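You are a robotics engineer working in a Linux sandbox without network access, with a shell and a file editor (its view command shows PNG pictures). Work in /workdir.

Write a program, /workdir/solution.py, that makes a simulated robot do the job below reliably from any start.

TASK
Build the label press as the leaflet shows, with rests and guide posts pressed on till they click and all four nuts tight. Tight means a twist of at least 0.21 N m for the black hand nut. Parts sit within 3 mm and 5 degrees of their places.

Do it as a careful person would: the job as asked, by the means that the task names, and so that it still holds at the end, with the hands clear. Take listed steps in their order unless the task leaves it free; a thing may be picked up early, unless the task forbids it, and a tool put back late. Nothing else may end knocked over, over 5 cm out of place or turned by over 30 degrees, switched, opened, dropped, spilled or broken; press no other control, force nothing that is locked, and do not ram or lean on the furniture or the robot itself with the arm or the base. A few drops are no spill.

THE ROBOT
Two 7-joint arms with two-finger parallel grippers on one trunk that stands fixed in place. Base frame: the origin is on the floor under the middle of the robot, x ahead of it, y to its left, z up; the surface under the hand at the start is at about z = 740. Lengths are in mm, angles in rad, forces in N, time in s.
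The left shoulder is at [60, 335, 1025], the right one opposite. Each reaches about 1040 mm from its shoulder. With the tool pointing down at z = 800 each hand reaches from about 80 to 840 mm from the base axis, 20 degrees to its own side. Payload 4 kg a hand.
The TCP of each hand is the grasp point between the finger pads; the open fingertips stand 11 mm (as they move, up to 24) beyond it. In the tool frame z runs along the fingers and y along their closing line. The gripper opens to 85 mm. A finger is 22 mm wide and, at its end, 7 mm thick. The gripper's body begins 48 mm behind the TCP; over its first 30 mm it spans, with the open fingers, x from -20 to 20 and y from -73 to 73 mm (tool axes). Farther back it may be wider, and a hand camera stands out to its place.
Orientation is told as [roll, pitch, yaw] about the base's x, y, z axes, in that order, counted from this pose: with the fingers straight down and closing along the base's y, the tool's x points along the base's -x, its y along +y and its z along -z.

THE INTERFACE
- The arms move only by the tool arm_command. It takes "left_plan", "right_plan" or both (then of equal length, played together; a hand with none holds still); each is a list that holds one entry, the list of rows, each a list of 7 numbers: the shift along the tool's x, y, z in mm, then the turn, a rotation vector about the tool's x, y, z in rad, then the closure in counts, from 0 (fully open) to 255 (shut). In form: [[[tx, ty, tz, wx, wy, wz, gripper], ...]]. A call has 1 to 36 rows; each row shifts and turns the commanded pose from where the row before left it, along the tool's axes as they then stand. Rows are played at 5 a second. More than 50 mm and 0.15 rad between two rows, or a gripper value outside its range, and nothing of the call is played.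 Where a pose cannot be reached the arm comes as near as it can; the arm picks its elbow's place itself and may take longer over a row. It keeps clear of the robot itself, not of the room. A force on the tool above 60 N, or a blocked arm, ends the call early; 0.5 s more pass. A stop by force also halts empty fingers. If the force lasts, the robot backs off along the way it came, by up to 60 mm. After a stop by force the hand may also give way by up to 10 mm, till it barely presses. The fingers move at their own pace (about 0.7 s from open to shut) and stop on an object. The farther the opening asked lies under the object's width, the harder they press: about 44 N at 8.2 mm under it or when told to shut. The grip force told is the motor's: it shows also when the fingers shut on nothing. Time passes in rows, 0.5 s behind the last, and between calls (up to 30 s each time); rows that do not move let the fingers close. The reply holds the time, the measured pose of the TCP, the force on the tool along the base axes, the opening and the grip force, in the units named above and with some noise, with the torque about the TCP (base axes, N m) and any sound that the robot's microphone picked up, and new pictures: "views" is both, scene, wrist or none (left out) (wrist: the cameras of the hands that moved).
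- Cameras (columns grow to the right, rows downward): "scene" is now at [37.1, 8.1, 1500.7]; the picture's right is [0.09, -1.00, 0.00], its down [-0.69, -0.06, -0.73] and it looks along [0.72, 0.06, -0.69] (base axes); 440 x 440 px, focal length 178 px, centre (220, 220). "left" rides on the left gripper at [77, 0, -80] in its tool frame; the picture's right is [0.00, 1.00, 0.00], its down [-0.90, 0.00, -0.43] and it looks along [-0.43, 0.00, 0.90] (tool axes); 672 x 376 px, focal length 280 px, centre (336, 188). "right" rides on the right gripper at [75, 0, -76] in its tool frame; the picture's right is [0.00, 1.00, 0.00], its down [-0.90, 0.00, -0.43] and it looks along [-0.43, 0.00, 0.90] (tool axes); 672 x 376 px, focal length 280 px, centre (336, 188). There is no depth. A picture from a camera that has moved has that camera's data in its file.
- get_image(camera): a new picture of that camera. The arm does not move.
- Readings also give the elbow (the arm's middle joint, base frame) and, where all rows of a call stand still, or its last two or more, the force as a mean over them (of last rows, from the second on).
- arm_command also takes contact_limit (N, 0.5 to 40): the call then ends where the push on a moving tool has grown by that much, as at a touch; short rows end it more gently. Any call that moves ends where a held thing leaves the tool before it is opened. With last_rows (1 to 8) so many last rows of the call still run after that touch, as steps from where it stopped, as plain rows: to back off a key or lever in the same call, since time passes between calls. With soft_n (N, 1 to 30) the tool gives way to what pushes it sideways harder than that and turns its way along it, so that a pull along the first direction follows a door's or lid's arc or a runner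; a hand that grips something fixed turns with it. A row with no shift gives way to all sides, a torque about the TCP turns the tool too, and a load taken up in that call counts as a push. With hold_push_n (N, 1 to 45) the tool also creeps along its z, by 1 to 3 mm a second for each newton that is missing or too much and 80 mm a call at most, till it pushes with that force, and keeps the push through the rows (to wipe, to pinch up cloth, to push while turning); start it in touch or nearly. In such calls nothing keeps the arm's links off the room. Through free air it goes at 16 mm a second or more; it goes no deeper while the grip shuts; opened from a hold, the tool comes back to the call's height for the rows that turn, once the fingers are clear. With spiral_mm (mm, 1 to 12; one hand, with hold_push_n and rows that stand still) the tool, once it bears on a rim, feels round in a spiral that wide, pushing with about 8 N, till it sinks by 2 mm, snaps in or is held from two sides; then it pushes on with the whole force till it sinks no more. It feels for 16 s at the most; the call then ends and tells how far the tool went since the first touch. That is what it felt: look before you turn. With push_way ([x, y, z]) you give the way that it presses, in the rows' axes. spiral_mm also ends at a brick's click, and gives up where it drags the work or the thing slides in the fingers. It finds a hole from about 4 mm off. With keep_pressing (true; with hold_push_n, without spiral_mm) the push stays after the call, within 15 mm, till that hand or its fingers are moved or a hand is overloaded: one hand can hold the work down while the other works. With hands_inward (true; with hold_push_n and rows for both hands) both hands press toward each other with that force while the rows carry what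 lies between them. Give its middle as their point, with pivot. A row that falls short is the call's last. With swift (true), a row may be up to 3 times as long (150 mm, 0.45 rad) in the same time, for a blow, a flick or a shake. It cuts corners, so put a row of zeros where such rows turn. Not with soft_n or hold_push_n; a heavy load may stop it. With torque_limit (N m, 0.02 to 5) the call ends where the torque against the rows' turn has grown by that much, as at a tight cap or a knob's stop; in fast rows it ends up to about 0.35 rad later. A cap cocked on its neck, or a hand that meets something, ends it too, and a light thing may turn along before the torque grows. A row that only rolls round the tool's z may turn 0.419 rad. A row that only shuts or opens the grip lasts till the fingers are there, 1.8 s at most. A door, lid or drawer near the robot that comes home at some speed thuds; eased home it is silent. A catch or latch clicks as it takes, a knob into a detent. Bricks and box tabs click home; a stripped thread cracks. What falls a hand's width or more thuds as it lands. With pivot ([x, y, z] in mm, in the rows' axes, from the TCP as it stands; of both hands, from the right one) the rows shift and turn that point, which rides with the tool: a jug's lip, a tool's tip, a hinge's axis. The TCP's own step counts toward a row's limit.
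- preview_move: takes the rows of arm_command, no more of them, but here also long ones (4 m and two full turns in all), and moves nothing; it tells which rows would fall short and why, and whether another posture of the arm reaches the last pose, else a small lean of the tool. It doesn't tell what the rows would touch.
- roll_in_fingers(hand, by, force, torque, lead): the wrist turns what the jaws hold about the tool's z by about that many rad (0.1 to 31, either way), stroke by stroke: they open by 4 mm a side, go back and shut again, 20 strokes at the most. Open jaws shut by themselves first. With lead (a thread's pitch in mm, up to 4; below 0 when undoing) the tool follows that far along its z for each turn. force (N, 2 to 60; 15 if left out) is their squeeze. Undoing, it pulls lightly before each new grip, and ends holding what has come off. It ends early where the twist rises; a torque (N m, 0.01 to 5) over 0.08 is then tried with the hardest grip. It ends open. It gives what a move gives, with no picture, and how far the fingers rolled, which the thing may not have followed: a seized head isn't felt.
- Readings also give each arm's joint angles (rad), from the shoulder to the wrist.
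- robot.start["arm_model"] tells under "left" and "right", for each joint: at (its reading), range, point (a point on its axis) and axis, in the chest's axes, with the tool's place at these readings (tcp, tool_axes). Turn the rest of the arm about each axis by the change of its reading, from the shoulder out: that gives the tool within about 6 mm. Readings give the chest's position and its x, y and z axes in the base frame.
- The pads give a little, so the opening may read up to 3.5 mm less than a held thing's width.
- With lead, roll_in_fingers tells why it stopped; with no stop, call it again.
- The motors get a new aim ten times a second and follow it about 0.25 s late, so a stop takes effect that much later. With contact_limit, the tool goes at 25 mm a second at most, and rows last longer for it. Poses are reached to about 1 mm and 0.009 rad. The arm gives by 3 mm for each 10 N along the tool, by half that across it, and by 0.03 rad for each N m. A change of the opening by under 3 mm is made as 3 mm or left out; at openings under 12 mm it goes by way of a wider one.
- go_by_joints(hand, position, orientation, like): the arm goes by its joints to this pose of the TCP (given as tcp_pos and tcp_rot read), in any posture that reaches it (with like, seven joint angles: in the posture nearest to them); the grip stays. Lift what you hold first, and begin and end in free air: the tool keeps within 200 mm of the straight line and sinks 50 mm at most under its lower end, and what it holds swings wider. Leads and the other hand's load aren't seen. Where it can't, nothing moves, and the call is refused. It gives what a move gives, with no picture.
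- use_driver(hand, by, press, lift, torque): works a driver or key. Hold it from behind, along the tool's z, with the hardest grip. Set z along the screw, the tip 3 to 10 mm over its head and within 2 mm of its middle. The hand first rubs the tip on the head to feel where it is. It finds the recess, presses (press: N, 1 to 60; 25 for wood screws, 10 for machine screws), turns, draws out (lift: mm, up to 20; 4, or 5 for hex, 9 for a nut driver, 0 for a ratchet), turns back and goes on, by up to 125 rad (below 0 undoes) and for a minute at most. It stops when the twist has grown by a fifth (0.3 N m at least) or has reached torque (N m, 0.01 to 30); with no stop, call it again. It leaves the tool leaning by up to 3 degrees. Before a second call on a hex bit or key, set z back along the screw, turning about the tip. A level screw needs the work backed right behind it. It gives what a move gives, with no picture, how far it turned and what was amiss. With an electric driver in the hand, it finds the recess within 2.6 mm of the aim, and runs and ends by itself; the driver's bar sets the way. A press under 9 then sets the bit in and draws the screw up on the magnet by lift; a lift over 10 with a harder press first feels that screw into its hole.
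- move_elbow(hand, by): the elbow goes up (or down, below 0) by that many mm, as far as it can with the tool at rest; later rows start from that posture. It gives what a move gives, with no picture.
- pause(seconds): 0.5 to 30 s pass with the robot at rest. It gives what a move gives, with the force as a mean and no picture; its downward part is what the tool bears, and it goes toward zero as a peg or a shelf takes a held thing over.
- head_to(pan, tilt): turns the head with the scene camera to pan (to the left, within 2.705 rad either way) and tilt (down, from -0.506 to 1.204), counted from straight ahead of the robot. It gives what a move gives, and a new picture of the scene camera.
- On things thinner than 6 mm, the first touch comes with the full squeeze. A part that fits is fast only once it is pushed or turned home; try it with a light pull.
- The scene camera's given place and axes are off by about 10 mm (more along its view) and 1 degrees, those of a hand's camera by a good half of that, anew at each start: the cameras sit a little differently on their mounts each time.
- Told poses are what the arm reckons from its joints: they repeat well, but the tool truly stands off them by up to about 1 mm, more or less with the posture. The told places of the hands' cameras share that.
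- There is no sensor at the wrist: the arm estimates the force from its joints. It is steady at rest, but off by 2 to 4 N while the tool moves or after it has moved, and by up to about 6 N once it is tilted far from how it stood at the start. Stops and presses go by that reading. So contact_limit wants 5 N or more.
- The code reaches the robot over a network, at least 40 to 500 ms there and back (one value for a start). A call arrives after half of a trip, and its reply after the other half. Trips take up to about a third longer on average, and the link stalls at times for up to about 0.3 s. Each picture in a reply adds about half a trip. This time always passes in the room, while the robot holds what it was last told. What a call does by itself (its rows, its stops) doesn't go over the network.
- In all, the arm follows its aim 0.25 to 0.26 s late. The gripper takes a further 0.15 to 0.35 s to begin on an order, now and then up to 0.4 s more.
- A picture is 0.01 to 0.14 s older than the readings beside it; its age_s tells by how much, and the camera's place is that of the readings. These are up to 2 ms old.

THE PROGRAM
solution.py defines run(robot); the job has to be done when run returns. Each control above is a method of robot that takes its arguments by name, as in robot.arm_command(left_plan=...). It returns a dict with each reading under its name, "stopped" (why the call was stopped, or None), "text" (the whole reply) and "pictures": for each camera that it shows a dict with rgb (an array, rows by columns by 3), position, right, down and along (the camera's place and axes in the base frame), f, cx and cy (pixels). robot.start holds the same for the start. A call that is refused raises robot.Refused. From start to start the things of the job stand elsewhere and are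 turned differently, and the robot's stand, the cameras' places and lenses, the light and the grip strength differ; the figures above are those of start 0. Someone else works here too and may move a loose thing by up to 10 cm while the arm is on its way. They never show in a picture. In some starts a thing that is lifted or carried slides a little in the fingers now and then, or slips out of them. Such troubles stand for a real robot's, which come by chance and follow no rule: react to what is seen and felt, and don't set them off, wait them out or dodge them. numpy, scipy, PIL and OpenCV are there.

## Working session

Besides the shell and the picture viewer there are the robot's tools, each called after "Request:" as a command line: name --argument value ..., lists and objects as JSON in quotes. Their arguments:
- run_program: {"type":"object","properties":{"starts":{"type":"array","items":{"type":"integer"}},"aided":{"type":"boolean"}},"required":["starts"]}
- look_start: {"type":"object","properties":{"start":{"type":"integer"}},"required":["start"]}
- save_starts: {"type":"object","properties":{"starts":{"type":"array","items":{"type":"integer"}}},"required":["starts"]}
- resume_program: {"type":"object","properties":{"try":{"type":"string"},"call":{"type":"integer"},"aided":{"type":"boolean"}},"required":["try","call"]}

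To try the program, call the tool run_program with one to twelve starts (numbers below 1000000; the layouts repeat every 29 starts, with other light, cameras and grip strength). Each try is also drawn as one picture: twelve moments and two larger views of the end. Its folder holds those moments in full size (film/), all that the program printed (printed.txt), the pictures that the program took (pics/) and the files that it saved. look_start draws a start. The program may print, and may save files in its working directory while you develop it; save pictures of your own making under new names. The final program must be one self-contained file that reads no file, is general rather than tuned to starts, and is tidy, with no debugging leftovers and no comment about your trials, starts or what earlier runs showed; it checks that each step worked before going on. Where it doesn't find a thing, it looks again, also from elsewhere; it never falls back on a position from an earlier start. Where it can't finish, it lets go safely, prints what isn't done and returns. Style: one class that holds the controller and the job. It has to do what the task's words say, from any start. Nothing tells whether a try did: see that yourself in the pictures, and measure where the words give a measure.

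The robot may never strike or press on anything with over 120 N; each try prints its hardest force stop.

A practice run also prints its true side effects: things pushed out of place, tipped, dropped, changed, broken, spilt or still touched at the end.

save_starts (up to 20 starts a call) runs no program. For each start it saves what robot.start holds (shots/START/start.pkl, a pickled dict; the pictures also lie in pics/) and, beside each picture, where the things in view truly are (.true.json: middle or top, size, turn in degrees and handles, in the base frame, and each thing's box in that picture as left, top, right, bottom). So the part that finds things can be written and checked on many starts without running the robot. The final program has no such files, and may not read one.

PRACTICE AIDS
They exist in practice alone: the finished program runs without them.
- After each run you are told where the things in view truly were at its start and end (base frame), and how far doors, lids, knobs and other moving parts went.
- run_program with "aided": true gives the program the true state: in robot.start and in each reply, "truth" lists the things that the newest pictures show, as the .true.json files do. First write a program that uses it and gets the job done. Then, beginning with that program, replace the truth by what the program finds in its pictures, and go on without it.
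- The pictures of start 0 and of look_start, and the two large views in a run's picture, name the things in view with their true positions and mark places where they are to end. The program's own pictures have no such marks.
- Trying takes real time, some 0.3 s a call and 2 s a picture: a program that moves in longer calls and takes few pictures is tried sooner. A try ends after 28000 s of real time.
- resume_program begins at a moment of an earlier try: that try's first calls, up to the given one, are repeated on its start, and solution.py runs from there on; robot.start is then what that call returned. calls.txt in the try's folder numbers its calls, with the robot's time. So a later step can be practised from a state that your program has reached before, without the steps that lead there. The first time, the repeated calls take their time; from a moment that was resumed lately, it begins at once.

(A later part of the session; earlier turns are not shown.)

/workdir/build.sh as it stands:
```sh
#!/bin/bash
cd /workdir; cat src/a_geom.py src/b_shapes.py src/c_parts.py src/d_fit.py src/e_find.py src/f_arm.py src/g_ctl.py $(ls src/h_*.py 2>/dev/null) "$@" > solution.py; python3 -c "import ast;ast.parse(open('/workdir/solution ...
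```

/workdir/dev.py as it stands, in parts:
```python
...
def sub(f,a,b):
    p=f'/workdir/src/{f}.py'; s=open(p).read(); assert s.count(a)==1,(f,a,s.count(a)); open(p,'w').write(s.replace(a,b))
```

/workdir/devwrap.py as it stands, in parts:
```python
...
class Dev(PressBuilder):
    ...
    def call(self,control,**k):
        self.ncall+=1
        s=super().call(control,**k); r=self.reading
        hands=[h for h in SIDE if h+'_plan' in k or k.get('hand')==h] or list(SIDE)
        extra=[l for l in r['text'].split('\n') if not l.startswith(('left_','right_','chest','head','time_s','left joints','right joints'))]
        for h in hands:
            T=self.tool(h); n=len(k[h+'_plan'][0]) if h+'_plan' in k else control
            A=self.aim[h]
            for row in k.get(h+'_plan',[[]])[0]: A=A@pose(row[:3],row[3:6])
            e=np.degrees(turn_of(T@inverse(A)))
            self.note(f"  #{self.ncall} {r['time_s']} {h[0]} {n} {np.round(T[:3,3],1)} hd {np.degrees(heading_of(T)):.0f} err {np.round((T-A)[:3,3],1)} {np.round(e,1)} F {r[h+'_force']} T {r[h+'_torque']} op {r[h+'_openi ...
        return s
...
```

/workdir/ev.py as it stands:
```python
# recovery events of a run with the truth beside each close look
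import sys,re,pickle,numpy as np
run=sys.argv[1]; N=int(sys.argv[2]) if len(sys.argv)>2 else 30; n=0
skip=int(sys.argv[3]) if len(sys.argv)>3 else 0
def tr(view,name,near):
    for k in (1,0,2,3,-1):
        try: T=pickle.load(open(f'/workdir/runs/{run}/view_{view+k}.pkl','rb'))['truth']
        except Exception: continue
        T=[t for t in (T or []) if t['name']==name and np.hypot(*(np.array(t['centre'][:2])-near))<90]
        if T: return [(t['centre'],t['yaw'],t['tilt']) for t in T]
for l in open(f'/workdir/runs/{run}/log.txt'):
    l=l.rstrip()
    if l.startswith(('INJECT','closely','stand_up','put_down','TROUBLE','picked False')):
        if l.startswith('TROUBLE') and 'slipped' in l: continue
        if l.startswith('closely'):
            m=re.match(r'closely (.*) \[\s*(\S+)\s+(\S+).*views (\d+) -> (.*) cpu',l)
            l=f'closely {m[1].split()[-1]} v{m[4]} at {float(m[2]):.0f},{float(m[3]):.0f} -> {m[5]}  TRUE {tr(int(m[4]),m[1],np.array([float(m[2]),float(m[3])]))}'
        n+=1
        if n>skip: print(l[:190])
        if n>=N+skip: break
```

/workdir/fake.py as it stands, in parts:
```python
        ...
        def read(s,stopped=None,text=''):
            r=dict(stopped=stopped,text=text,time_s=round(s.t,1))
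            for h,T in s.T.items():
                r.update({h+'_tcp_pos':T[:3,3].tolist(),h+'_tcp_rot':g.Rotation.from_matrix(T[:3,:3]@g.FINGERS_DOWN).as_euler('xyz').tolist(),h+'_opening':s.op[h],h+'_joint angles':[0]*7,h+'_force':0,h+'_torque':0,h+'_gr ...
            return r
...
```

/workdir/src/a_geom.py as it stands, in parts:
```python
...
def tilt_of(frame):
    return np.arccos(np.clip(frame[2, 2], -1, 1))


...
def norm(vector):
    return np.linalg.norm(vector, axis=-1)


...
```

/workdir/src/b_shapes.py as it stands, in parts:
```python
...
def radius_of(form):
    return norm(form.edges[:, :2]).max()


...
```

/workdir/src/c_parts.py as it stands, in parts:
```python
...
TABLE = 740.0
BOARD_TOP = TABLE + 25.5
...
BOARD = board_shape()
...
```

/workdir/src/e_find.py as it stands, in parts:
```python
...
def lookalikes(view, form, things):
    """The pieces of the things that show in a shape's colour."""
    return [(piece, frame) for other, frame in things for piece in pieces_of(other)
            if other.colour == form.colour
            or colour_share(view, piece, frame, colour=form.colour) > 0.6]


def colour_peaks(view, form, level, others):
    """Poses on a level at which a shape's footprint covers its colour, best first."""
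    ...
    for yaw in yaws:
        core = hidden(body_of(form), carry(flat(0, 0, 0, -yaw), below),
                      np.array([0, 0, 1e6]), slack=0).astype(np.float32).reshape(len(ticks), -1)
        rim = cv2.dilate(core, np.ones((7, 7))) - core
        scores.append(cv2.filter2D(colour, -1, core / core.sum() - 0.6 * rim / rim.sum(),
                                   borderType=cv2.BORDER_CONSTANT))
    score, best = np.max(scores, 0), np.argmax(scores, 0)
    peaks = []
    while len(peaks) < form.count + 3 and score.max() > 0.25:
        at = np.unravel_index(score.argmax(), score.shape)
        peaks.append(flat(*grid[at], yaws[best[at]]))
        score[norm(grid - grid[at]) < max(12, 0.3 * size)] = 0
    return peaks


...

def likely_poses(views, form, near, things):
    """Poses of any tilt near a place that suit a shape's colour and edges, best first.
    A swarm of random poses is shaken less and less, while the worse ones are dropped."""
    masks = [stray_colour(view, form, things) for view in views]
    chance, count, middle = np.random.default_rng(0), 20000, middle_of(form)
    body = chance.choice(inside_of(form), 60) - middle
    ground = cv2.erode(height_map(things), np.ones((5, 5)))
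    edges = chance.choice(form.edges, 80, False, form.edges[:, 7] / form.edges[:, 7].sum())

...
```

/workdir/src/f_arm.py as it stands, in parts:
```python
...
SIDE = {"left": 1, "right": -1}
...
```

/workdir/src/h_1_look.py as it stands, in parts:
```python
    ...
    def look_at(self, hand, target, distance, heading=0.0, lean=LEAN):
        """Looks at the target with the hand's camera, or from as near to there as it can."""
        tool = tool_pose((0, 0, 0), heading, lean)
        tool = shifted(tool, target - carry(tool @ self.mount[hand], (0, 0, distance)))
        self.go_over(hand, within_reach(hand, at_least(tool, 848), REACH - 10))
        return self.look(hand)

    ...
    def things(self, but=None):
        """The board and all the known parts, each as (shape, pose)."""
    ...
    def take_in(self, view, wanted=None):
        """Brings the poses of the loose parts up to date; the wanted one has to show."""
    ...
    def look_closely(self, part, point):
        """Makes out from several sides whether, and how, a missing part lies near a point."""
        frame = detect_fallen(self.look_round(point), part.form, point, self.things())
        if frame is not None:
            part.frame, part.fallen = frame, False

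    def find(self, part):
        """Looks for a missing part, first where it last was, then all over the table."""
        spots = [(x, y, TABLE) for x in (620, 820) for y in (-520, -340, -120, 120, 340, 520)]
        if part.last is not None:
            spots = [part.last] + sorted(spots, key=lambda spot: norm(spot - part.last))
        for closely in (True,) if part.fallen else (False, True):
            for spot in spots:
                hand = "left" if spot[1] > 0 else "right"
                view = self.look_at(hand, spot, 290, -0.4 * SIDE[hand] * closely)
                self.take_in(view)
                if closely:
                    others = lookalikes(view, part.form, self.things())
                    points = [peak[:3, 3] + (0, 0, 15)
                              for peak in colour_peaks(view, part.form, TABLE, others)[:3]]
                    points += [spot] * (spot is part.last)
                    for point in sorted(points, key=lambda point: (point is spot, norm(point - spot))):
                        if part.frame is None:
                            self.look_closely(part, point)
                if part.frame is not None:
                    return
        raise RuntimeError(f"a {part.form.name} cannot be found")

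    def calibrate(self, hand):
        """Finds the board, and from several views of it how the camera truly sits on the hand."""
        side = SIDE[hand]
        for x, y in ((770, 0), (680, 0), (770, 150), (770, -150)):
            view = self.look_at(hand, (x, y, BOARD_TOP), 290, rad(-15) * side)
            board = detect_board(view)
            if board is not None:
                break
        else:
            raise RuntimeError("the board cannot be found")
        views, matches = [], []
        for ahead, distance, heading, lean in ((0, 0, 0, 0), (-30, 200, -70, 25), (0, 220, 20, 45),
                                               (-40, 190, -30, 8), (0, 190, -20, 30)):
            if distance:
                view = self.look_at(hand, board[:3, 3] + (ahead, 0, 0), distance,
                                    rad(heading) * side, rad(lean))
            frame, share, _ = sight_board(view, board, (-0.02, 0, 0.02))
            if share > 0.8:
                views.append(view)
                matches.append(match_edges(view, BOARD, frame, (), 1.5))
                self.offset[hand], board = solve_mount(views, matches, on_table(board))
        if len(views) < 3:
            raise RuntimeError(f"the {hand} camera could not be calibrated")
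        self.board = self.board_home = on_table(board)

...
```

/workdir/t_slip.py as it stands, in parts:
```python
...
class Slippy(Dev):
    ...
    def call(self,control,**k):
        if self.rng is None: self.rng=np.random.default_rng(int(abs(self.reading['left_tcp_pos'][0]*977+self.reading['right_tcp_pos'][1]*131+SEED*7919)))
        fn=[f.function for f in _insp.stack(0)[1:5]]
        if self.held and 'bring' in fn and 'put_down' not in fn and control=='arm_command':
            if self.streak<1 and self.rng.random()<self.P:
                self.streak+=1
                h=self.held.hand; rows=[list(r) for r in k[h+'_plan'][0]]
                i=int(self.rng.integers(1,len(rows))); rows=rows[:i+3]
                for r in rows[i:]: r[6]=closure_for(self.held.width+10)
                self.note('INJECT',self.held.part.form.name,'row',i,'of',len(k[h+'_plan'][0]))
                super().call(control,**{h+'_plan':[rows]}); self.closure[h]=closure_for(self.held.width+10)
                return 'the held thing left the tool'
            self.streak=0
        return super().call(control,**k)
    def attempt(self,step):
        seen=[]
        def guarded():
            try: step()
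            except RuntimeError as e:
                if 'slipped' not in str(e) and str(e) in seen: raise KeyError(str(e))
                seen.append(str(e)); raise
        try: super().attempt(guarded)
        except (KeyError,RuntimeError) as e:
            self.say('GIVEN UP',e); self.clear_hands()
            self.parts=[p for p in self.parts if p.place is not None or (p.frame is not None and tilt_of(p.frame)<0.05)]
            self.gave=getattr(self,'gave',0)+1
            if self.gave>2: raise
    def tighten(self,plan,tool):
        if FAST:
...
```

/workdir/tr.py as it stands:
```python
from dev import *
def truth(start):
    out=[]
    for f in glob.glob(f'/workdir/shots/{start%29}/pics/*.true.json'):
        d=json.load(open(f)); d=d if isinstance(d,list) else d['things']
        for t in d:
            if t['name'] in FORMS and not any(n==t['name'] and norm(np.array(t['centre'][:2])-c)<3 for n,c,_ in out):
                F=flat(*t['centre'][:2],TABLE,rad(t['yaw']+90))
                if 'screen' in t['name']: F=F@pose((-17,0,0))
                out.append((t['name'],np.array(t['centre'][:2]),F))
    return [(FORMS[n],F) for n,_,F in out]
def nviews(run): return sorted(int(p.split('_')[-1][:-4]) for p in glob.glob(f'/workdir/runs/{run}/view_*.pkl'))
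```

```bash
cd /workdir && (OMP_NUM_THREADS=1 timeout 570 python3 m22.py '01[89]_*' | cut -c1-170); OMP_NUM_THREADS=1 python3 m25.py '016_*' '019_*' '020_*' | grep -v "missing \[\] bad \[\]"; python3 m27.py '020_*' | cut -c1-100
```

```text
BAD 018_start9 v47 bar    true None got [ 853. -308.  759.] tilt 1 share 0.60 6s
65 of 66 min share [0.58, 0.62, 0.72, 0.77, 0.77, 0.77, 0.77, 0.79]
016_start3 [4, 3, 1, 4, 2, 1] missing ['black hand nut'] bad [] 7s
016_start9 [5, 1, 1, 5, 2, 1] missing ['red rubber rest'] bad [] 6s
019_start103 [5, 1, 1, 4, 3, 1] missing ['red rubber rest'] bad [] 6s
019_start105 [6, 0, 1, 5, 1, 1] missing ['black hand nut', 'red rubber rest'] bad [] 7s
020_start113 [5, 2, 1, 3, 3, 1] missing ['black hand nut'] bad [] 8s
start110 v 30 rest [666.  89. 765.]  63 lean 35 sh 0.95 n 34 whole 1 colour 0.78 [([642.0, 72.0, 772
start110 v 328 post [681. -91. 766.]  22 lean 25 sh 0.67 n 58 whole 1 colour 0.40 [([680.0, -91.0, 7
start111 v 49 post [ 734. -101.  765.]  -34 lean 25 sh 0.99 n 56 whole 1 colour 0.56 [([736.0, -102.
start112 v 62 post [609. 324. 740.]  -3 lean 25 sh 0.97 n 59 whole 1 colour 0.20 [([611.0, 326.0, 75
start112 v 349 strip [584. 250. 740.]  90 lean 25 sh 0.99 n 87 whole 0 colour 0.95 [([586.0, 251.0, 
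start112 v 371 strip [586. 235. 740.]  90 lean 25 sh 0.60 n 107 whole 1 colour 0.82 [([586.0, 251.0,
start113 v 58 rest [683.   2. 764.]  39 lean 25 sh 0.87 n 25 whole 1 colour 0.89 [([684.0, 1.0, 772.
start113 v 127 rest [683.  -0. 764.]  -22 lean 25 sh 1.00 n 25 whole 1 colour 0.87 [([684.0, 1.0, 77
start113 v 513 post [ 716. -135.  766.]  12 lean 25 sh 0.65 n 58 whole 1 colour 0.24 [([716.0, -134.
start114 v 39 platen [607. 101. 766.]  96 lean 35 sh 0.99 n 56 whole 1 colour 0.90 [([608.0, 102.0, 
start114 v 412 post [626.  50. 765.]  31 lean 25 sh 1.00 n 55 whole 1 colour 0.54 [([627.0, 50.0, 78
start114 v 2365 block [ 679. -140.  740.]  91 lean 35 sh 0.95 n 90 whole 1 colour 0.69 [([680.0, -13
start115 v 121 bar [739. -80. 789.]  -6 lean 48 sh 0.57 n 104 whole 0 colour 0.87 [([727.0, -76.0, 8
start115 v 349 top [804. -62. 740.]  66 lean 35 sh 0.99 n 68 whole 1 colour 0.78 [([804.0, -63.0, 74
start116 v 100 block [ 694. -111.  765.]  -0 lean 25 sh 0.98 n 67 whole 1 colour 0.64 [([694.0, -112
start116 v 591 strip [585. 249. 741.]  90 lean 25 sh 0.97 n 60 whole 0 colour 0.91 [([585.0, 250.0, 
start116 v 593 strip [585. 248. 740.]  90 lean 25 sh 0.98 n 72 whole 0 colour 0.92 [([585.0, 250.0, 
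start116 v 600 strip [585. 227. 740.]  90 lean 25 sh 0.64 n 105 whole 1 colour 0.78 [([585.0, 250.0,
start117 v 65 post [ 611. -451.  740.]  -8 lean 25 sh 0.97 n 58 whole 1 colour 0.12 [([610.0, -451.0
start117 v 91 post [ 718. -102.  766.]  -37 lean 25 sh 0.97 n 57 whole 1 colour 0.62 [([718.0, -102.
start117 v 357 strip [574.  19. 739.]  95 lean 25 sh 0.98 n 67 whole 0 colour 0.93 [([574.0, 20.0, 7
```

```bash
cd /workdir && python3 ev.py 020_start117 14 6 | cut -c1-200; grep -n -B12 "TROUBLE.*met something" runs/020_start115/log.txt | grep -v "File\|^[0-9]*-    " | cut -c1-220 | tail -8
```

```text
closely rest v39 at 584,303 -> <584.0 301.9 740.0 | 0.0 0.0 157.0>  TRUE [([583.0, 302.0, 746.0], -107.0, 0)]
INJECT white guide post row 7 of 20
closely post v49 at 615,-27 -> <607.3 -25.1 749.5 | 90.0 42.6 94.3>  TRUE [([622.0, -24.0, 750.0], -86.0, 90)]
stand_up white guide post <607.3 -25.1 749.5 | 90.0 42.6 94.3>
put_down white guide post <635.0 -425.0 749.5 | 90.0 42.6 10.0> right w 18.96 tool <637.1 -437.8 769.4 | -179.8 0.1 -80.3>
closely post v55 at 638,-432 -> <637.0 -424.0 749.5 | -90.0 62.3 -169.6>  TRUE [([639.0, -439.0, 750.0], -170.0, 90)]
stand_up white guide post <637.0 -424.0 749.5 | -90.0 62.3 -169.6>
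put_down white guide post <610.0 -450.0 740.0 | 0.0 0.0 -27.7> right w 18.92 tool <589.7 -450.6 762.8 | 179.4 -65.0 0.5>
closely post v61 at 610,-452 -> <611.2 -450.9 740.0 | 0.0 0.0 -98.0>  TRUE [([610.0, -451.0, 755.0], -56.0, 0)]
picked False
INJECT white guide post row 20 of 22
closely post v74 at 948,-104 -> None  TRUE None
closely post v78 at 945,-141 -> None  TRUE None
closely post v82 at 970,-146 -> None  TRUE None
1397-  #893 1993.7 l 25 [790.  -30.7 777.5] hd -8 err [-18.7  -5.8  17.7] [-1.3 -1.5 -8.3] F [-1.4, 2.6, 0.4] T [-0.19, -0.2, -0.14] op 66.0/22.6 
1398-  touch 8 left 17.68
1399-  #894 1995.0 l 1 [790.1 -30.5 777.4] hd -8 err [ 0.1  0.2 -0.1] [0. 0. 0.] F [-1.3, 2.7, 0.6] T [-0.18, -0.19, -0.12] op 82.0/0.1 
1400-  #895 1996.0 l 5 [789.1 -31.4 802.1] hd -8 err [ -0.9  -0.7 -50.4] [ 0.1 -0.  -0.1] F [0.1, 0.1, 1.4] T [0.12, -0.02, -0.08] op 82.0/0.1 left hand out of reach, approached as far as the arm can: row 2 (row 2: joint
1401-find yellow bearing top [810. -25. 740.] fallen True
1402-  #896 1997.2 l 23 [788.9 -32.  822.5] hd -9 err [ 298.9 -562.  -157.5] [-1.5 -1.9 -8.5] F [-1.2, 1.4, -0.4] T [-0.11, -0.14, -0.13] op 82.0/0.1 left hand out of reach, approached as far as the arm can: row 2 (row 2
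1403-  #897 2000.6 r 17 [ 721.1 -129.   938.1] hd 19 err [-56.7 -91.5  12.1] [-0.2  0.7 -4.2] F [0.0, -0.7, -1.9] T [0.05, -0.12, -0.08] op 85.2/0.0 right hand out of reach, approached as far as the arm can: row 14 (row 
1404:TROUBLE step 10 RuntimeError('the right arm met something on its way')
```

```bash
cd /workdir && python3 ev.py 020_start117 60 20 | cut -c1-200 | awk '!s[substr($0,1,12) $5 $7 $8]++' | head -12; grep -n "def colour_peaks" -A36 src/e_find.py | tail -8; grep -n "colour_peaks" src/*.py
```

```text
closely post v87 at 742,-99 -> <717.8 -101.5 766.0 | 0.0 0.0 -67.3>  TRUE [([718.0, -102.0, 782.0], -87.0, 0)]
picked False
closely post v106 at 942,-141 -> None  TRUE None
closely post v110 at 946,-124 -> None  TRUE None
closely post v114 at 954,-142 -> None  TRUE None
closely post v119 at 742,-99 -> <717.9 -101.2 766.2 | 0.0 -0.0 -82.9>  TRUE [([718.0, -102.0, 782.0], -87.0, 0)]
closely post v138 at 944,-141 -> None  TRUE None
closely post v146 at 956,-144 -> None  TRUE None
closely post v151 at 742,-99 -> <717.8 -101.4 765.7 | 0.0 0.0 -78.6>  TRUE [([718.0, -102.0, 782.0], -87.0, 0)]
closely post v183 at 742,-98 -> <717.7 -101.4 766.0 | 0.0 0.0 82.3>  TRUE [([718.0, -102.0, 782.0], -87.0, 0)]
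closely post v206 at 946,-128 -> None  TRUE None
closely post v210 at 954,-144 -> None  TRUE None
77-        at = np.unravel_index(score.argmax(), score.shape)
78-        peaks.append(flat(*grid[at], yaws[best[at]]))
79-        score[norm(grid - grid[at]) < max(12, 0.3 * size)] = 0
80-    return peaks
81-
82-
83-def refit(view, form, frame, reach, others=()):
84-    """A part at rest, looked for within reach mm of the frame; gives what fit gives."""
src/e_find.py:48:def colour_peaks(view, form, level, others):
src/e_find.py:115:             for peak in colour_peaks(view, form, TABLE + form.face, others)
src/e_find.py:231:    for peak in colour_peaks(view, BOARD, BOARD_TOP, ())[:2]:
src/h_1_look.py:89:                              for peak in colour_peaks(view, part.form, TABLE, others)[:3]]
```

```bash
cd /workdir && grep -B6 -m1 "TROUBLE.*cannot be gripped" runs/020_start117/log.txt | grep -v "^  #" | cut -c1-200; python3 ev.py 020_start117 200 20 | grep -A3 -m2 "stand_up\|tilt" | cut -c1-200
```

```text
closely white guide post [ 943.5 -141.   755. ] views 298 -> <943.3 -147.2 749.5 | -90.0 59.6 -0.9> cpu 3.89
found <943.3 -147.2 749.5 | -90.0 59.6 -0.9>
stand_up white guide post <943.3 -147.2 749.5 | -90.0 59.6 -0.9>
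TROUBLE step 5 RuntimeError('a white guide post lies where it cannot be gripped')
stand_up white guide post <943.3 -147.2 749.5 | -90.0 59.6 -0.9>
TROUBLE step 5 RuntimeError('a white guide post lies where it cannot be gripped')
closely post v304 at 944,-138 -> None  TRUE None
closely post v308 at 992,-92 -> None  TRUE None
--
stand_up white guide post <942.9 -147.4 749.5 | 90.0 58.7 178.8>
TROUBLE step 5 RuntimeError('a white guide post lies where it cannot be gripped')
picked False
picked False
```

```bash
cd /workdir && python3 - <<'E'
from dev import sub
sub('e_find','''def colour_peaks(view, form, level, others):
    """Poses on a level at which a shape's footprint covers its colour, best first."""''','''def colour_peaks(view, form, level, others, count):
    """Poses on a level at which a shape's footprint covers its colour, best first."""''')
sub('e_find','len(peaks) < form.count + 3 and','len(peaks) < count and')
sub('e_find','colour_peaks(view, form, TABLE + form.face, others)','colour_peaks(view, form, TABLE + form.face, others, form.count + 3)')
sub('e_find','colour_peaks(view, BOARD, BOARD_TOP, ())[:2]','colour_peaks(view, BOARD, BOARD_TOP, (), 2)')
sub('e_find','''def likely_poses(''','''def places_to_try(view, form, spot, things):
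    """Points around a spot at which a part that has fallen may lie, the nearest first."""
    peaks = colour_peaks(view, form, TABLE + 10, lookalikes(view, form, things), 40)
    points = [peak[:3, 3] for peak in peaks if norm(peak[:2, 3] - spot[:2]) < 150
              and peak[0, 3] < 900 + radius_of(form)]
    return sorted(points[:3], key=lambda point: norm(point - spot))


def likely_poses(''')
s=open('/workdir/src/h_1_look.py').read()
a=s.index('    def find(self, part):'); b=s.index('    def calibrate')
s=s[:a]+'''    def find(self, part):
        """Looks for a missing part, first where it last was, then all over the table."""
        spots = np.array([(x, y, TABLE) for x in (620, 820) for y in range(-500, 501, 200)])
        if part.last is not None:
            spots = [part.last, *sorted(spots, key=lambda spot: norm(spot - part.last))]
        tried = []
        for closely, spot in product((True,) if part.fallen else (False, True), spots):
            hand = "left" if spot[1] > 0 else "right"
            view = self.look_at(hand, spot, 290, -0.4 * SIDE[hand] * closely)
            self.take_in(view)
            points = places_to_try(view, part.form, spot, self.things()) if closely else []
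            for point in points + [spot] * (closely and spot is part.last):
                if part.frame is None and all(norm(point - other) > 25 for other in tried):
                    tried.append(point)
                    self.look_closely(part, point)
            if part.frame is not None:
                return
        raise RuntimeError(f"a {part.form.name} cannot be found")

'''+s[b:]
open('/workdir/src/h_1_look.py','w').write(s)
E
python3 - <<'E'
import re
s=open('/workdir/t_slip.py').read()
s=s.replace("            self.gave=getattr(self,'gave',0)+1\n            if self.gave>2: raise\n","            raise\n")
s=s.replace("        if self.rng is None:","        if self.reading['time_s']>5200 and not getattr(self,'late',0): self.late=1; raise ValueError('late')\n        if self.rng is None:")
s=s.replace("self.parts=[p for p in self.parts if p.place is not None or (p.frame is not None and tilt_of(p.frame)<0.05)]\n            ","")
s=s.replace("P=0.6","P=0.45")
open('/workdir/t_slip.py','w').write(s)
s=open('/workdir/devwrap.py').read()
s=s.replace("op {r[h+'_opening']}/{r[h+'_gripper_force']}\"","op {r[h+'_opening']}/{r[h+'_gripper_force']} J {np.round(r[h+'_joint angles'],1)}\"")
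open('/workdir/devwrap.py','w').write(s)
E
sed -n 20,40p t_slip.py; ./build.sh devwrap.py t1.py && export OMP_NUM_THREADS=1 && python3 fake.py 1 '(3,9)' '(1.57,0,0)' | tail -n 5 | cut -c1-200
```

```text
    def attempt(self,step):
        seen=[]
        def guarded():
            try: step()
            except RuntimeError as e:
                if 'slipped' not in str(e) and str(e) in seen: raise KeyError(str(e))
                seen.append(str(e)); raise
        try: super().attempt(guarded)
        except (KeyError,RuntimeError) as e:
            self.say('GIVEN UP',e); self.clear_hands()
            raise
    def tighten(self,plan,tool):
        if FAST:
            self.held=None; self.call("roll_in_fingers",hand=plan.hand,by=4,lead=1.25,torque=0.3); self.aim[plan.hand]=self.tool(plan.hand); self.closure[plan.hand]=closure_for(self.opening(plan.hand))
            self.play({plan.hand:[raised(self.aim[plan.hand],z) for z in (10,40,70)]}); self.settle(plan.hand); self.travel(plan.hand,raised(tool,60)); return True
        return super().tighten(plan,tool)
SEED=0; FAST=False
def run(robot):
    dev(robot,cls=Slippy).go()
TROUBLE step 3 RuntimeError('the red rubber rest slipped out of the fingers')
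TROUBLE step 6 RuntimeError('the blue bearing block slipped out of the fingers')
The press is built.
calls 406 t 665.40
cpu 26 carries 24
```

```bash
cd /workdir && ./build.sh devwrap.py t_slip.py
```

```text
(no output)
```

Request:
run_program --starts '[118,119,120,121,122,123,124,125]' --aided true

```text
start 118: the program ran to its end; ended at 1823 s after 679 calls; force stops 0; side effects: none; picture: runs/021_start118/film.png
truly, at the start (base frame, mm): press board middle [773.0, 13.0, 776.0], turned -99.0 degrees; white platen middle [625.0, 247.0, 745.0], turned -88.0 degrees; hinge bar middle [848.0, -317.0, 759.0], turned -94.0 degrees; printing screen middle [796.0, 305.0, 750.0], turned -98.0 degrees; brass strip middle [563.0, -3.0, 745.0], turned -106.0 degrees; blue bearing block middle [723.0, -197.0, 750.0], turned -109.0 degrees; yellow bearing top middle [765.0, -323.0, 747.0], turned -109.0 degrees; blue bearing block middle [753.0, -258.0, 750.0], turned -70.0 degrees; yellow bearing top middle [745.0, -415.0, 747.0], turned -95.0 degrees; red rubber rest middle [651.0, 356.0, 746.0], turned -100.0 degrees; red rubber rest middle [591.0, 419.0, 746.0], turned -55.0 degrees; white guide post middle [597.0, 157.0, 755.0], turned -126.0 degrees; white guide post middle [602.0, -107.0, 755.0], turned -101.0 degrees; black hand nut middle [611.0, -178.0, 748.0], turned -93.0 degrees; black hand nut middle [666.0, -252.0, 748.0], turned -106.0 degrees; black hand nut middle [633.0, -325.0, 748.0], turned -69.0 degrees
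truly, at the end (base frame, mm): press board middle [609.0, 0.0, 776.0], turned -90.0 degrees; white platen middle [578.0, 0.0, 771.0], turned -90.0 degrees; hinge bar middle [681.0, 0.0, 799.0], turned -90.0 degrees; printing screen middle [796.0, 305.0, 750.0], turned -98.0 degrees; brass strip middle [561.0, 274.0, 745.0], turned -90.0 degrees; yellow bearing top middle [694.0, -112.0, 793.0], turned -90.0 degrees; yellow bearing top middle [694.0, 112.0, 793.0], turned -90.0 degrees; white guide post middle [540.0, 106.0, 781.0], turned -120.0 degrees; white guide post middle [538.0, -105.0, 781.0], turned -113.0 degrees; black hand nut middle [611.0, -178.0, 748.0], turned -93.0 degrees; black hand nut middle [666.0, -252.0, 748.0], turned -106.0 degrees; black hand nut middle [642.0, -350.0, 754.0], turned 90.0 degrees; black hand nut middle [560.0, -356.0, 748.0], turned -55.0 degrees
TROUBLE step 3 RuntimeError('the red rubber rest slipped out of the fingers')
TROUBLE step 4 RuntimeError('the white guide post slipped out of the fingers')
TROUBLE step 5 RuntimeError('the white guide post slipped out of the fingers')
TROUBLE step 8 RuntimeError('the hinge bar slipped out of the fingers')
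TROUBLE step 9 RuntimeError('the yellow bearing top slipped out of the fingers')
TROUBLE step 11 RuntimeError('the black hand nut slipped out of the fingers')
TROUBLE step 11 RuntimeError('a black hand nut cannot be found')
TROUBLE step 11 RuntimeError('a black hand nut cannot be found')
GIVEN UP 'a black hand nut cannot be found'
Stopped: 'a black hand nut cannot be found'. Not done: fit a black hand nut, fit a black hand nut, fit a printing screen, fit a brass strip, fit a black hand nut, fit a black hand nut, slide the press back.
calls 679 t 1822.30

start 119: the program ran to its end; ended at 2239 s after 636 calls; force stops 0; side effects: none; picture: runs/021_start119/film.png
truly, at the start (base frame, mm): press board middle [741.0, 33.0, 776.0], turned -86.0 degrees; white platen middle [568.0, 248.0, 745.0], turned -98.0 degrees; hinge bar middle [895.0, -302.0, 759.0], turned -73.0 degrees; printing screen middle [783.0, 323.0, 750.0], turned -101.0 degrees; brass strip middle [552.0, -21.0, 745.0], turned -92.0 degrees; blue bearing block middle [756.0, -205.0, 750.0], turned -115.0 degrees; yellow bearing top middle [718.0, -328.0, 747.0], turned -95.0 degrees; blue bearing block middle [752.0, -276.0, 750.0], turned -102.0 degrees; yellow bearing top middle [735.0, -394.0, 747.0], turned -120.0 degrees; red rubber rest middle [633.0, 361.0, 746.0], turned -65.0 degrees; red rubber rest middle [542.0, 373.0, 746.0], turned -77.0 degrees; white guide post middle [554.0, 112.0, 755.0], turned -72.0 degrees; white guide post middle [544.0, -163.0, 755.0], turned -61.0 degrees; black hand nut middle [665.0, -156.0, 748.0], turned -92.0 degrees; black hand nut middle [648.0, -245.0, 748.0], turned -106.0 degrees; black hand nut middle [559.0, -248.0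, 748.0], turned -97.0 degrees
truly, at the end (base frame, mm): press board middle [741.0, 31.0, 776.0], turned -87.0 degrees; hinge bar middle [813.0, 34.0, 799.0], turned -87.0 degrees; printing screen middle [730.0, 30.0, 788.0], turned -87.0 degrees; brass strip middle [809.0, 33.0, 801.0], turned -87.0 degrees; blue bearing block middle [832.0, -76.0, 776.0], turned -87.0 degrees; yellow bearing top middle [821.0, 146.0, 793.0], turned -88.0 degrees; blue bearing block middle [821.0, 146.0, 776.0], turned -87.0 degrees; yellow bearing top middle [832.0, -76.0, 793.0], turned -87.0 degrees; white guide post middle [666.0, 133.0, 781.0], turned -84.0 degrees; white guide post middle [676.0, -78.0, 781.0], turned -114.0 degrees; black hand nut middle [852.0, -76.0, 808.0], turned 81.0 degrees; black hand nut middle [842.0, 148.0, 808.0], turned -102.0 degrees; black hand nut middle [811.0, -21.0, 814.0], turned -107.0 degrees; black hand nut middle [806.0, 88.0, 814.0], turned -110.0 degrees
TROUBLE step 1 RuntimeError('the white platen slipped out of the fingers')
TROUBLE step 3 RuntimeError('the red rubber rest slipped out of the fingers')
TROUBLE step 5 RuntimeError('the white guide post slipped out of the fingers')
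TROUBLE step 9 RuntimeError('the yellow bearing top slipped out of the fingers')
TROUBLE step 10 RuntimeError('the yellow bearing top slipped out of the fingers')
TROUBLE step 16 RuntimeError('the black hand nut slipped out of the fingers')
The press is built.
calls 636 t 2239.20

start 120: the program ran to its end; ended at 3008 s after 966 calls; force stops 1, the hardest at 60 N; side effects: none; picture: runs/021_start120/film.png
truly, at the start (base frame, mm): press board middle [800.0, 19.0, 776.0], turned -96.0 degrees; white platen middle [585.0, 222.0, 745.0], turned -111.0 degrees; hinge bar middle [871.0, -330.0, 759.0], turned -87.0 degrees; printing screen middle [784.0, 298.0, 750.0], turned -92.0 degrees; brass strip middle [581.0, 22.0, 745.0], turned -90.0 degrees; blue bearing block middle [761.0, -219.0, 750.0], turned -89.0 degrees; yellow bearing top middle [759.0, -313.0, 747.0], turned -93.0 degrees; blue bearing block middle [716.0, -269.0, 750.0], turned -97.0 degrees; yellow bearing top middle [739.0, -393.0, 747.0], turned -62.0 degrees; red rubber rest middle [541.0, 306.0, 746.0], turned -79.0 degrees; red rubber rest middle [577.0, 362.0, 746.0], turned -83.0 degrees; white guide post middle [621.0, 134.0, 755.0], turned -81.0 degrees; white guide post middle [700.0, -175.0, 755.0], turned -94.0 degrees; black hand nut middle [645.0, -202.0, 748.0], turned -112.0 degrees; black hand nut middle [570.0, -215.0, 748.0], turned -117.0 degrees; black hand nut middle [543.0, -296.0, 748.0], turned -85.0 degrees
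truly, at the end (base frame, mm): press board middle [799.0, 18.0, 776.0], turned -97.0 degrees; white platen middle [720.0, 11.0, 771.0], turned -67.0 degrees; hinge bar middle [870.0, 8.0, 799.0], turned -97.0 degrees; printing screen middle [788.0, 19.0, 788.0], turned -97.0 degrees; brass strip middle [866.0, 8.0, 801.0], turned -97.0 degrees; blue bearing block middle [898.0, 119.0, 776.0], turned -97.0 degrees; yellow bearing top middle [898.0, 119.0, 793.0], turned 83.0 degrees; blue bearing block middle [869.0, -104.0, 776.0], turned -98.0 degrees; yellow bearing top middle [869.0, -104.0, 793.0], turned 85.0 degrees; white guide post middle [717.0, -79.0, 781.0], turned -57.0 degrees; white guide post middle [742.0, 131.0, 781.0], turned -66.0 degrees; black hand nut middle [890.0, -106.0, 808.0], turned -164.0 degrees; black hand nut middle [858.0, -46.0, 814.0], turned 60.0 degrees; black hand nut middle [918.0, 116.0, 808.0], turned 113.0 degrees; black hand nut middle [872.0, 64.0, 814.0], turned 1.0 degrees
TROUBLE step 1 RuntimeError('the white platen slipped out of the fingers')
TROUBLE step 3 RuntimeError('the red rubber rest slipped out of the fingers')
TROUBLE step 4 RuntimeError('the white guide post slipped out of the fingers')
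TROUBLE step 9 RuntimeError('the yellow bearing top slipped out of the fingers')
TROUBLE step 11 RuntimeError('the black hand nut slipped out of the fingers')
TROUBLE step 12 RuntimeError('the black hand nut slipped out of the fingers')
TROUBLE step 14 RuntimeError('the brass strip slipped out of the fingers')
TROUBLE step 15 RuntimeError('the board is not where it was')
TROUBLE step 16 RuntimeError('the board could not be moved')
TROUBLE step 16 RuntimeError('the black hand nut slipped out of the fingers')
The press is built.
calls 966 t 3007.60

start 121: the program ran to its end; ended at 1961 s after 532 calls; force stops 0; side effects: none; picture: runs/021_start121/film.png
truly, at the start (base frame, mm): press board middle [791.0, 25.0, 776.0], turned -93.0 degrees; white platen middle [590.0, 215.0, 745.0], turned -86.0 degrees; hinge bar middle [898.0, -270.0, 759.0], turned -104.0 degrees; printing screen middle [782.0, 291.0, 750.0], turned -97.0 degrees; brass strip middle [604.0, 15.0, 745.0], turned -82.0 degrees; blue bearing block middle [736.0, -187.0, 750.0], turned -100.0 degrees; yellow bearing top middle [787.0, -322.0, 747.0], turned -85.0 degrees; blue bearing block middle [764.0, -246.0, 750.0], turned -69.0 degrees; yellow bearing top middle [736.0, -422.0, 747.0], turned -64.0 degrees; red rubber rest middle [619.0, 312.0, 746.0], turned -77.0 degrees; red rubber rest middle [675.0, 435.0, 746.0], turned -91.0 degrees; white guide post middle [548.0, 106.0, 755.0], turned -72.0 degrees; white guide post middle [586.0, -121.0, 755.0], turned -66.0 degrees; black hand nut middle [629.0, -180.0, 748.0], turned -80.0 degrees; black hand nut middle [714.0, -316.0, 748.0], turned -78.0 degrees; black hand nut middle [581.0, -301.0, 748.0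], turned -63.0 degrees
truly, at the end (base frame, mm): press board middle [790.0, 24.0, 776.0], turned -94.0 degrees; hinge bar middle [862.0, 19.0, 799.0], turned -94.0 degrees; printing screen middle [779.0, 25.0, 788.0], turned -94.0 degrees; brass strip middle [857.0, 18.0, 801.0], turned -94.0 degrees; blue bearing block middle [867.0, -94.0, 776.0], turned -94.0 degrees; yellow bearing top middle [882.0, 130.0, 793.0], turned -94.0 degrees; blue bearing block middle [883.0, 130.0, 776.0], turned -94.0 degrees; yellow bearing top middle [867.0, -93.0, 793.0], turned 86.0 degrees; white guide post middle [713.0, -76.0, 781.0], turned -76.0 degrees; white guide post middle [727.0, 134.0, 781.0], turned -37.0 degrees; black hand nut middle [888.0, -95.0, 808.0], turned -118.0 degrees; black hand nut middle [853.0, -36.0, 814.0], turned -85.0 degrees; black hand nut middle [903.0, 129.0, 808.0], turned -68.0 degrees; black hand nut middle [861.0, 74.0, 814.0], turned 136.0 degrees
TROUBLE step 2 RuntimeError('the red rubber rest slipped out of the fingers')
TROUBLE step 6 RuntimeError('the blue bearing block slipped out of the fingers')
TROUBLE step 6 RuntimeError('the blue bearing block is not in the fingers as it should be')
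TROUBLE step 7 RuntimeError('the blue bearing block slipped out of the fingers')
TROUBLE step 8 RuntimeError('the hinge bar slipped out of the fingers')
TROUBLE step 10 RuntimeError('the yellow bearing top slipped out of the fingers')
The press is built.
calls 532 t 1961.10

start 122: the program ran to its end; ended at 1702 s after 705 calls; force stops 0; side effects: none; picture: runs/021_start122/film.png
truly, at the start (base frame, mm): press board middle [801.0, 1.0, 776.0], turned -86.0 degrees; white platen middle [566.0, 239.0, 745.0], turned -90.0 degrees; hinge bar middle [834.0, -302.0, 759.0], turned -98.0 degrees; printing screen middle [774.0, 293.0, 750.0], turned -90.0 degrees; brass strip middle [604.0, -40.0, 745.0], turned -57.0 degrees; blue bearing block middle [733.0, -174.0, 750.0], turned -99.0 degrees; yellow bearing top middle [726.0, -321.0, 747.0], turned -88.0 degrees; blue bearing block middle [734.0, -273.0, 750.0], turned -74.0 degrees; yellow bearing top middle [722.0, -410.0, 747.0], turned -75.0 degrees; red rubber rest middle [630.0, 304.0, 746.0], turned -116.0 degrees; red rubber rest middle [539.0, 344.0, 746.0], turned -86.0 degrees; white guide post middle [623.0, 181.0, 755.0], turned -105.0 degrees; white guide post middle [624.0, -137.0, 755.0], turned -63.0 degrees; black hand nut middle [638.0, -186.0, 748.0], turned -95.0 degrees; black hand nut middle [577.0, -220.0, 748.0], turned -120.0 degrees; black hand nut middle [594.0, -286.0, 748.0], turned -77.0 degrees
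truly, at the end (base frame, mm): press board middle [724.0, 12.0, 776.0], turned -86.0 degrees; white platen middle [606.0, 424.0, 768.0], turned -80.0 degrees; hinge bar middle [834.0, -302.0, 759.0], turned -98.0 degrees; printing screen middle [774.0, 293.0, 750.0], turned -90.0 degrees; brass strip middle [636.0, -450.0, 745.0], turned -90.0 degrees; blue bearing block middle [733.0, -174.0, 750.0], turned -99.0 degrees; yellow bearing top middle [726.0, -321.0, 747.0], turned -88.0 degrees; blue bearing block middle [734.0, -273.0, 750.0], turned -74.0 degrees; yellow bearing top middle [722.0, -410.0, 747.0], turned -75.0 degrees; red rubber rest middle [539.0, 344.0, 746.0], turned -86.0 degrees; white guide post middle [685.0, -225.0, 755.0], turned -62.0 degrees; black hand nut middle [638.0, -186.0, 748.0], turned -95.0 degrees; black hand nut middle [577.0, -220.0, 748.0], turned -120.0 degrees; black hand nut middle [594.0, -286.0, 748.0], turned -77.0 degrees; black hand nut middle [581.0, -349.0, 748.0], turned -124.0 degrees
TROUBLE step 1 RuntimeError('the white platen slipped out of the fingers')
TROUBLE step 1 RuntimeError('a white platen cannot be found')
solution.py:1680: UserWarning: Gimbal lock detected. Setting third angle to zero since it is not possible to uniquely determine all angles.
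  with open('log.txt','a') as f: f.write(' '.join(_fmt(x) for x in a)+'\n')
TROUBLE step 1 RuntimeError('a part keeps falling over')
TROUBLE step 1 RuntimeError('a part keeps falling over')
GIVEN UP 'a part keeps falling over'
Stopped: 'a part keeps falling over'. Not done: fit a white platen, fit a red rubber rest, fit a red rubber rest, fit a white guide post, fit a white guide post, fit a blue bearing block, fit a blue bearing block, fit a hinge bar, fit a yellow bearing top, fit a yellow bearing top, fit a black hand nut, fit a black hand nut, fit a printing screen, fit a brass strip, fit a black hand nut, fit a black hand nut, slide the press back.
calls 705 t 1702.30

start 123: the program ran to its end; ended at 2585 s after 660 calls; force stops 0; side effects: none; picture: runs/021_start123/film.png
truly, at the start (base frame, mm): press board middle [747.0, 36.0, 776.0], turned -89.0 degrees; white platen middle [624.0, 258.0, 745.0], turned -96.0 degrees; hinge bar middle [841.0, -273.0, 759.0], turned -99.0 degrees; printing screen middle [783.0, 322.0, 750.0], turned -89.0 degrees; brass strip middle [552.0, 27.0, 745.0], turned -84.0 degrees; blue bearing block middle [752.0, -201.0, 750.0], turned -74.0 degrees; yellow bearing top middle [732.0, -336.0, 747.0], turned -84.0 degrees; blue bearing block middle [733.0, -261.0, 750.0], turned -74.0 degrees; red rubber rest middle [556.0, 333.0, 746.0], turned -115.0 degrees; red rubber rest middle [618.0, 404.0, 746.0], turned -67.0 degrees; white guide post middle [575.0, 174.0, 755.0], turned -80.0 degrees; white guide post middle [664.0, -156.0, 755.0], turned -73.0 degrees; black hand nut middle [599.0, -222.0, 748.0], turned -60.0 degrees; black hand nut middle [655.0, -224.0, 748.0], turned -78.0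 degrees; black hand nut middle [573.0, -312.0, 748.0], turned -106.0 degrees; black hand nut middle [606.0, -423.0, 748.0], turned -113.0 degrees
truly, at the end (base frame, mm): press board middle [745.0, 35.0, 776.0], turned -90.0 degrees; hinge bar middle [817.0, 37.0, 799.0], turned -89.0 degrees; printing screen middle [734.0, 36.0, 788.0], turned -89.0 degrees; brass strip middle [812.0, 36.0, 801.0], turned -90.0 degrees; blue bearing block middle [829.0, 148.0, 776.0], turned -89.0 degrees; yellow bearing top middle [829.0, 148.0, 793.0], turned -90.0 degrees; blue bearing block middle [832.0, -76.0, 776.0], turned -89.0 degrees; yellow bearing top middle [831.0, -76.0, 793.0], turned 91.0 degrees; white guide post middle [676.0, -71.0, 781.0], turned -92.0 degrees; white guide post middle [674.0, 140.0, 781.0], turned -59.0 degrees; black hand nut middle [813.0, -18.0, 814.0], turned 118.0 degrees; black hand nut middle [850.0, 148.0, 808.0], turned -23.0 degrees; black hand nut middle [852.0, -76.0, 808.0], turned -119.0 degrees; black hand nut middle [811.0, 92.0, 814.0], turned -101.0 degrees
TROUBLE step 2 RuntimeError('the red rubber rest slipped out of the fingers')
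TROUBLE step 5 RuntimeError('the white guide post slipped out of the fingers')
TROUBLE step 6 RuntimeError('the blue bearing block slipped out of the fingers')
TROUBLE step 12 RuntimeError('the black hand nut slipped out of the fingers')
TROUBLE step 14 RuntimeError('the brass strip slipped out of the fingers')
TROUBLE step 15 RuntimeError('the black hand nut slipped out of the fingers')
The press is built.
calls 660 t 2584.80

start 124: the program ran to its end; ended at 2908 s after 854 calls; force stops 0; side effects: none; picture: runs/021_start124/film.png
truly, at the start (base frame, mm): press board middle [743.0, -22.0, 776.0], turned -89.0 degrees; white platen middle [626.0, 250.0, 745.0], turned -111.0 degrees; hinge bar middle [876.0, -337.0, 759.0], turned -109.0 degrees; printing screen middle [793.0, 321.0, 750.0], turned -81.0 degrees; brass strip middle [558.0, 16.0, 745.0], turned -104.0 degrees; blue bearing block middle [743.0, -216.0, 750.0], turned -88.0 degrees; yellow bearing top middle [725.0, -329.0, 747.0], turned -92.0 degrees; blue bearing block middle [762.0, -273.0, 750.0], turned -97.0 degrees; yellow bearing top middle [720.0, -421.0, 747.0], turned -61.0 degrees; red rubber rest middle [581.0, 346.0, 746.0], turned -80.0 degrees; red rubber rest middle [572.0, 420.0, 746.0], turned -121.0 degrees; white guide post middle [641.0, 152.0, 755.0], turned -64.0 degrees; white guide post middle [571.0, -131.0, 755.0], turned -78.0 degrees; black hand nut middle [666.0, -202.0, 748.0], turned -58.0 degrees; black hand nut middle [564.0, -179.0, 748.0], turned -88.0 degrees; black hand nut middle [597.0, -272.0, 748.0], turned -112.0 degrees
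truly, at the end (base frame, mm): press board middle [742.0, -22.0, 776.0], turned -88.0 degrees; hinge bar middle [814.0, -17.0, 799.0], turned -87.0 degrees; printing screen middle [731.0, -22.0, 788.0], turned -87.0 degrees; brass strip middle [810.0, -18.0, 801.0], turned -87.0 degrees; blue bearing block middle [822.0, 94.0, 776.0], turned -87.0 degrees; yellow bearing top middle [822.0, 94.0, 793.0], turned -88.0 degrees; blue bearing block middle [833.0, -129.0, 776.0], turned -87.0 degrees; yellow bearing top middle [832.0, -129.0, 793.0], turned 93.0 degrees; white guide post middle [668.0, 81.0, 781.0], turned -71.0 degrees; white guide post middle [677.0, -130.0, 781.0], turned -77.0 degrees; black hand nut middle [843.0, 95.0, 808.0], turned -5.0 degrees; black hand nut middle [812.0, -73.0, 814.0], turned 15.0 degrees; black hand nut middle [807.0, 37.0, 814.0], turned -134.0 degrees; black hand nut middle [853.0, -129.0, 808.0], turned -103.0 degrees
TROUBLE step 1 RuntimeError('the white platen slipped out of the fingers')
TROUBLE step 2 RuntimeError('the red rubber rest slipped out of the fingers')
TROUBLE step 3 RuntimeError('the red rubber rest slipped out of the fingers')
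TROUBLE step 4 RuntimeError('the white guide post slipped out of the fingers')
TROUBLE step 8 RuntimeError('the hinge bar slipped out of the fingers')
TROUBLE step 11 RuntimeError('the black hand nut slipped out of the fingers')
TROUBLE step 12 RuntimeError('the black hand nut slipped out of the fingers')
TROUBLE step 14 RuntimeError('the brass strip slipped out of the fingers')
TROUBLE step 14 RuntimeError('the brass strip slipped out of the fingers')
TROUBLE step 14 RuntimeError('the brass strip slipped out of the fingers')
TROUBLE step 16 RuntimeError('the black hand nut slipped out of the fingers')
The press is built.
calls 854 t 2908.40

start 125: the program ran to its end; ended at 1137 s after 443 calls; force stops 0; side effects: none; picture: runs/021_start125/film.png
truly, at the start (base frame, mm): press board middle [773.0, 11.0, 776.0], turned -103.0 degrees; white platen middle [626.0, 268.0, 745.0], turned -108.0 degrees; hinge bar middle [860.0, -326.0, 759.0], turned -97.0 degrees; printing screen middle [798.0, 332.0, 750.0], turned -98.0 degrees; brass strip middle [547.0, -21.0, 745.0], turned -91.0 degrees; blue bearing block middle [752.0, -185.0, 750.0], turned -83.0 degrees; yellow bearing top middle [762.0, -294.0, 747.0], turned -89.0 degrees; blue bearing block middle [765.0, -231.0, 750.0], turned -84.0 degrees; yellow bearing top middle [716.0, -367.0, 747.0], turned -50.0 degrees; red rubber rest middle [622.0, 358.0, 746.0], turned -79.0 degrees; red rubber rest middle [541.0, 290.0, 746.0], turned -96.0 degrees; white guide post middle [574.0, 82.0, 755.0], turned -100.0 degrees; white guide post middle [654.0, -177.0, 755.0], turned -107.0 degrees; black hand nut middle [568.0, -179.0, 748.0], turned -91.0 degrees; black hand nut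 middle [607.0, -278.0, 748.0], turned -90.0 degrees; black hand nut middle [598.0, -338.0, 748.0], turned -120.0 degrees
truly, at the end (base frame, mm): press board middle [606.0, 41.0, 776.0], turned -84.0 degrees; white platen middle [577.0, 37.0, 771.0], turned -84.0 degrees; hinge bar middle [672.0, 50.0, 801.0], turned -86.0 degrees; printing screen middle [798.0, 332.0, 750.0], turned -98.0 degrees; brass strip middle [561.0, 276.0, 745.0], turned -90.0 degrees; blue bearing block middle [702.0, -62.0, 776.0], turned -84.0 degrees; yellow bearing top middle [677.0, 161.0, 793.0], turned -85.0 degrees; blue bearing block middle [677.0, 161.0, 776.0], turned -86.0 degrees; yellow bearing top middle [711.0, -149.0, 747.0], turned 96.0 degrees; red rubber rest middle [505.0, 90.0, 772.0], turned -85.0 degrees; red rubber rest middle [518.0, -29.0, 772.0], turned -107.0 degrees; white guide post middle [548.0, -72.0, 781.0], turned 160.0 degrees; white guide post middle [525.0, 138.0, 781.0], turned -97.0 degrees; black hand nut middle [568.0, -179.0, 748.0], turned -91.0 degrees; black hand nut middle [607.0, -278.0, 748.0], turned -90.0 degrees; black hand nut middle [598.0, -338.0, 748.0], turned -120.0 degrees
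TROUBLE step 2 RuntimeError('the red rubber rest slipped out of the fingers')
TROUBLE step 5 RuntimeError('the white guide post slipped out of the fingers')
TROUBLE step 6 RuntimeError('the blue bearing block slipped out of the fingers')
TROUBLE step 9 RuntimeError('the yellow bearing top is not in the fingers as it should be')
TROUBLE step 9 RuntimeError('the yellow bearing top slipped out of the fingers')
TROUBLE step 10 RuntimeError('the yellow bearing top would not go on')
TROUBLE step 10 RuntimeError('the yellow bearing top would not go on')
GIVEN UP 'the yellow bearing top would not go on'
Stopped: 'the yellow bearing top would not go on'. Not done: fit a yellow bearing top, fit a black hand nut, fit a black hand nut, fit a printing screen, fit a brass strip, fit a black hand nut, fit a black hand nut, slide the press back.
calls 443 t 1137.30
```

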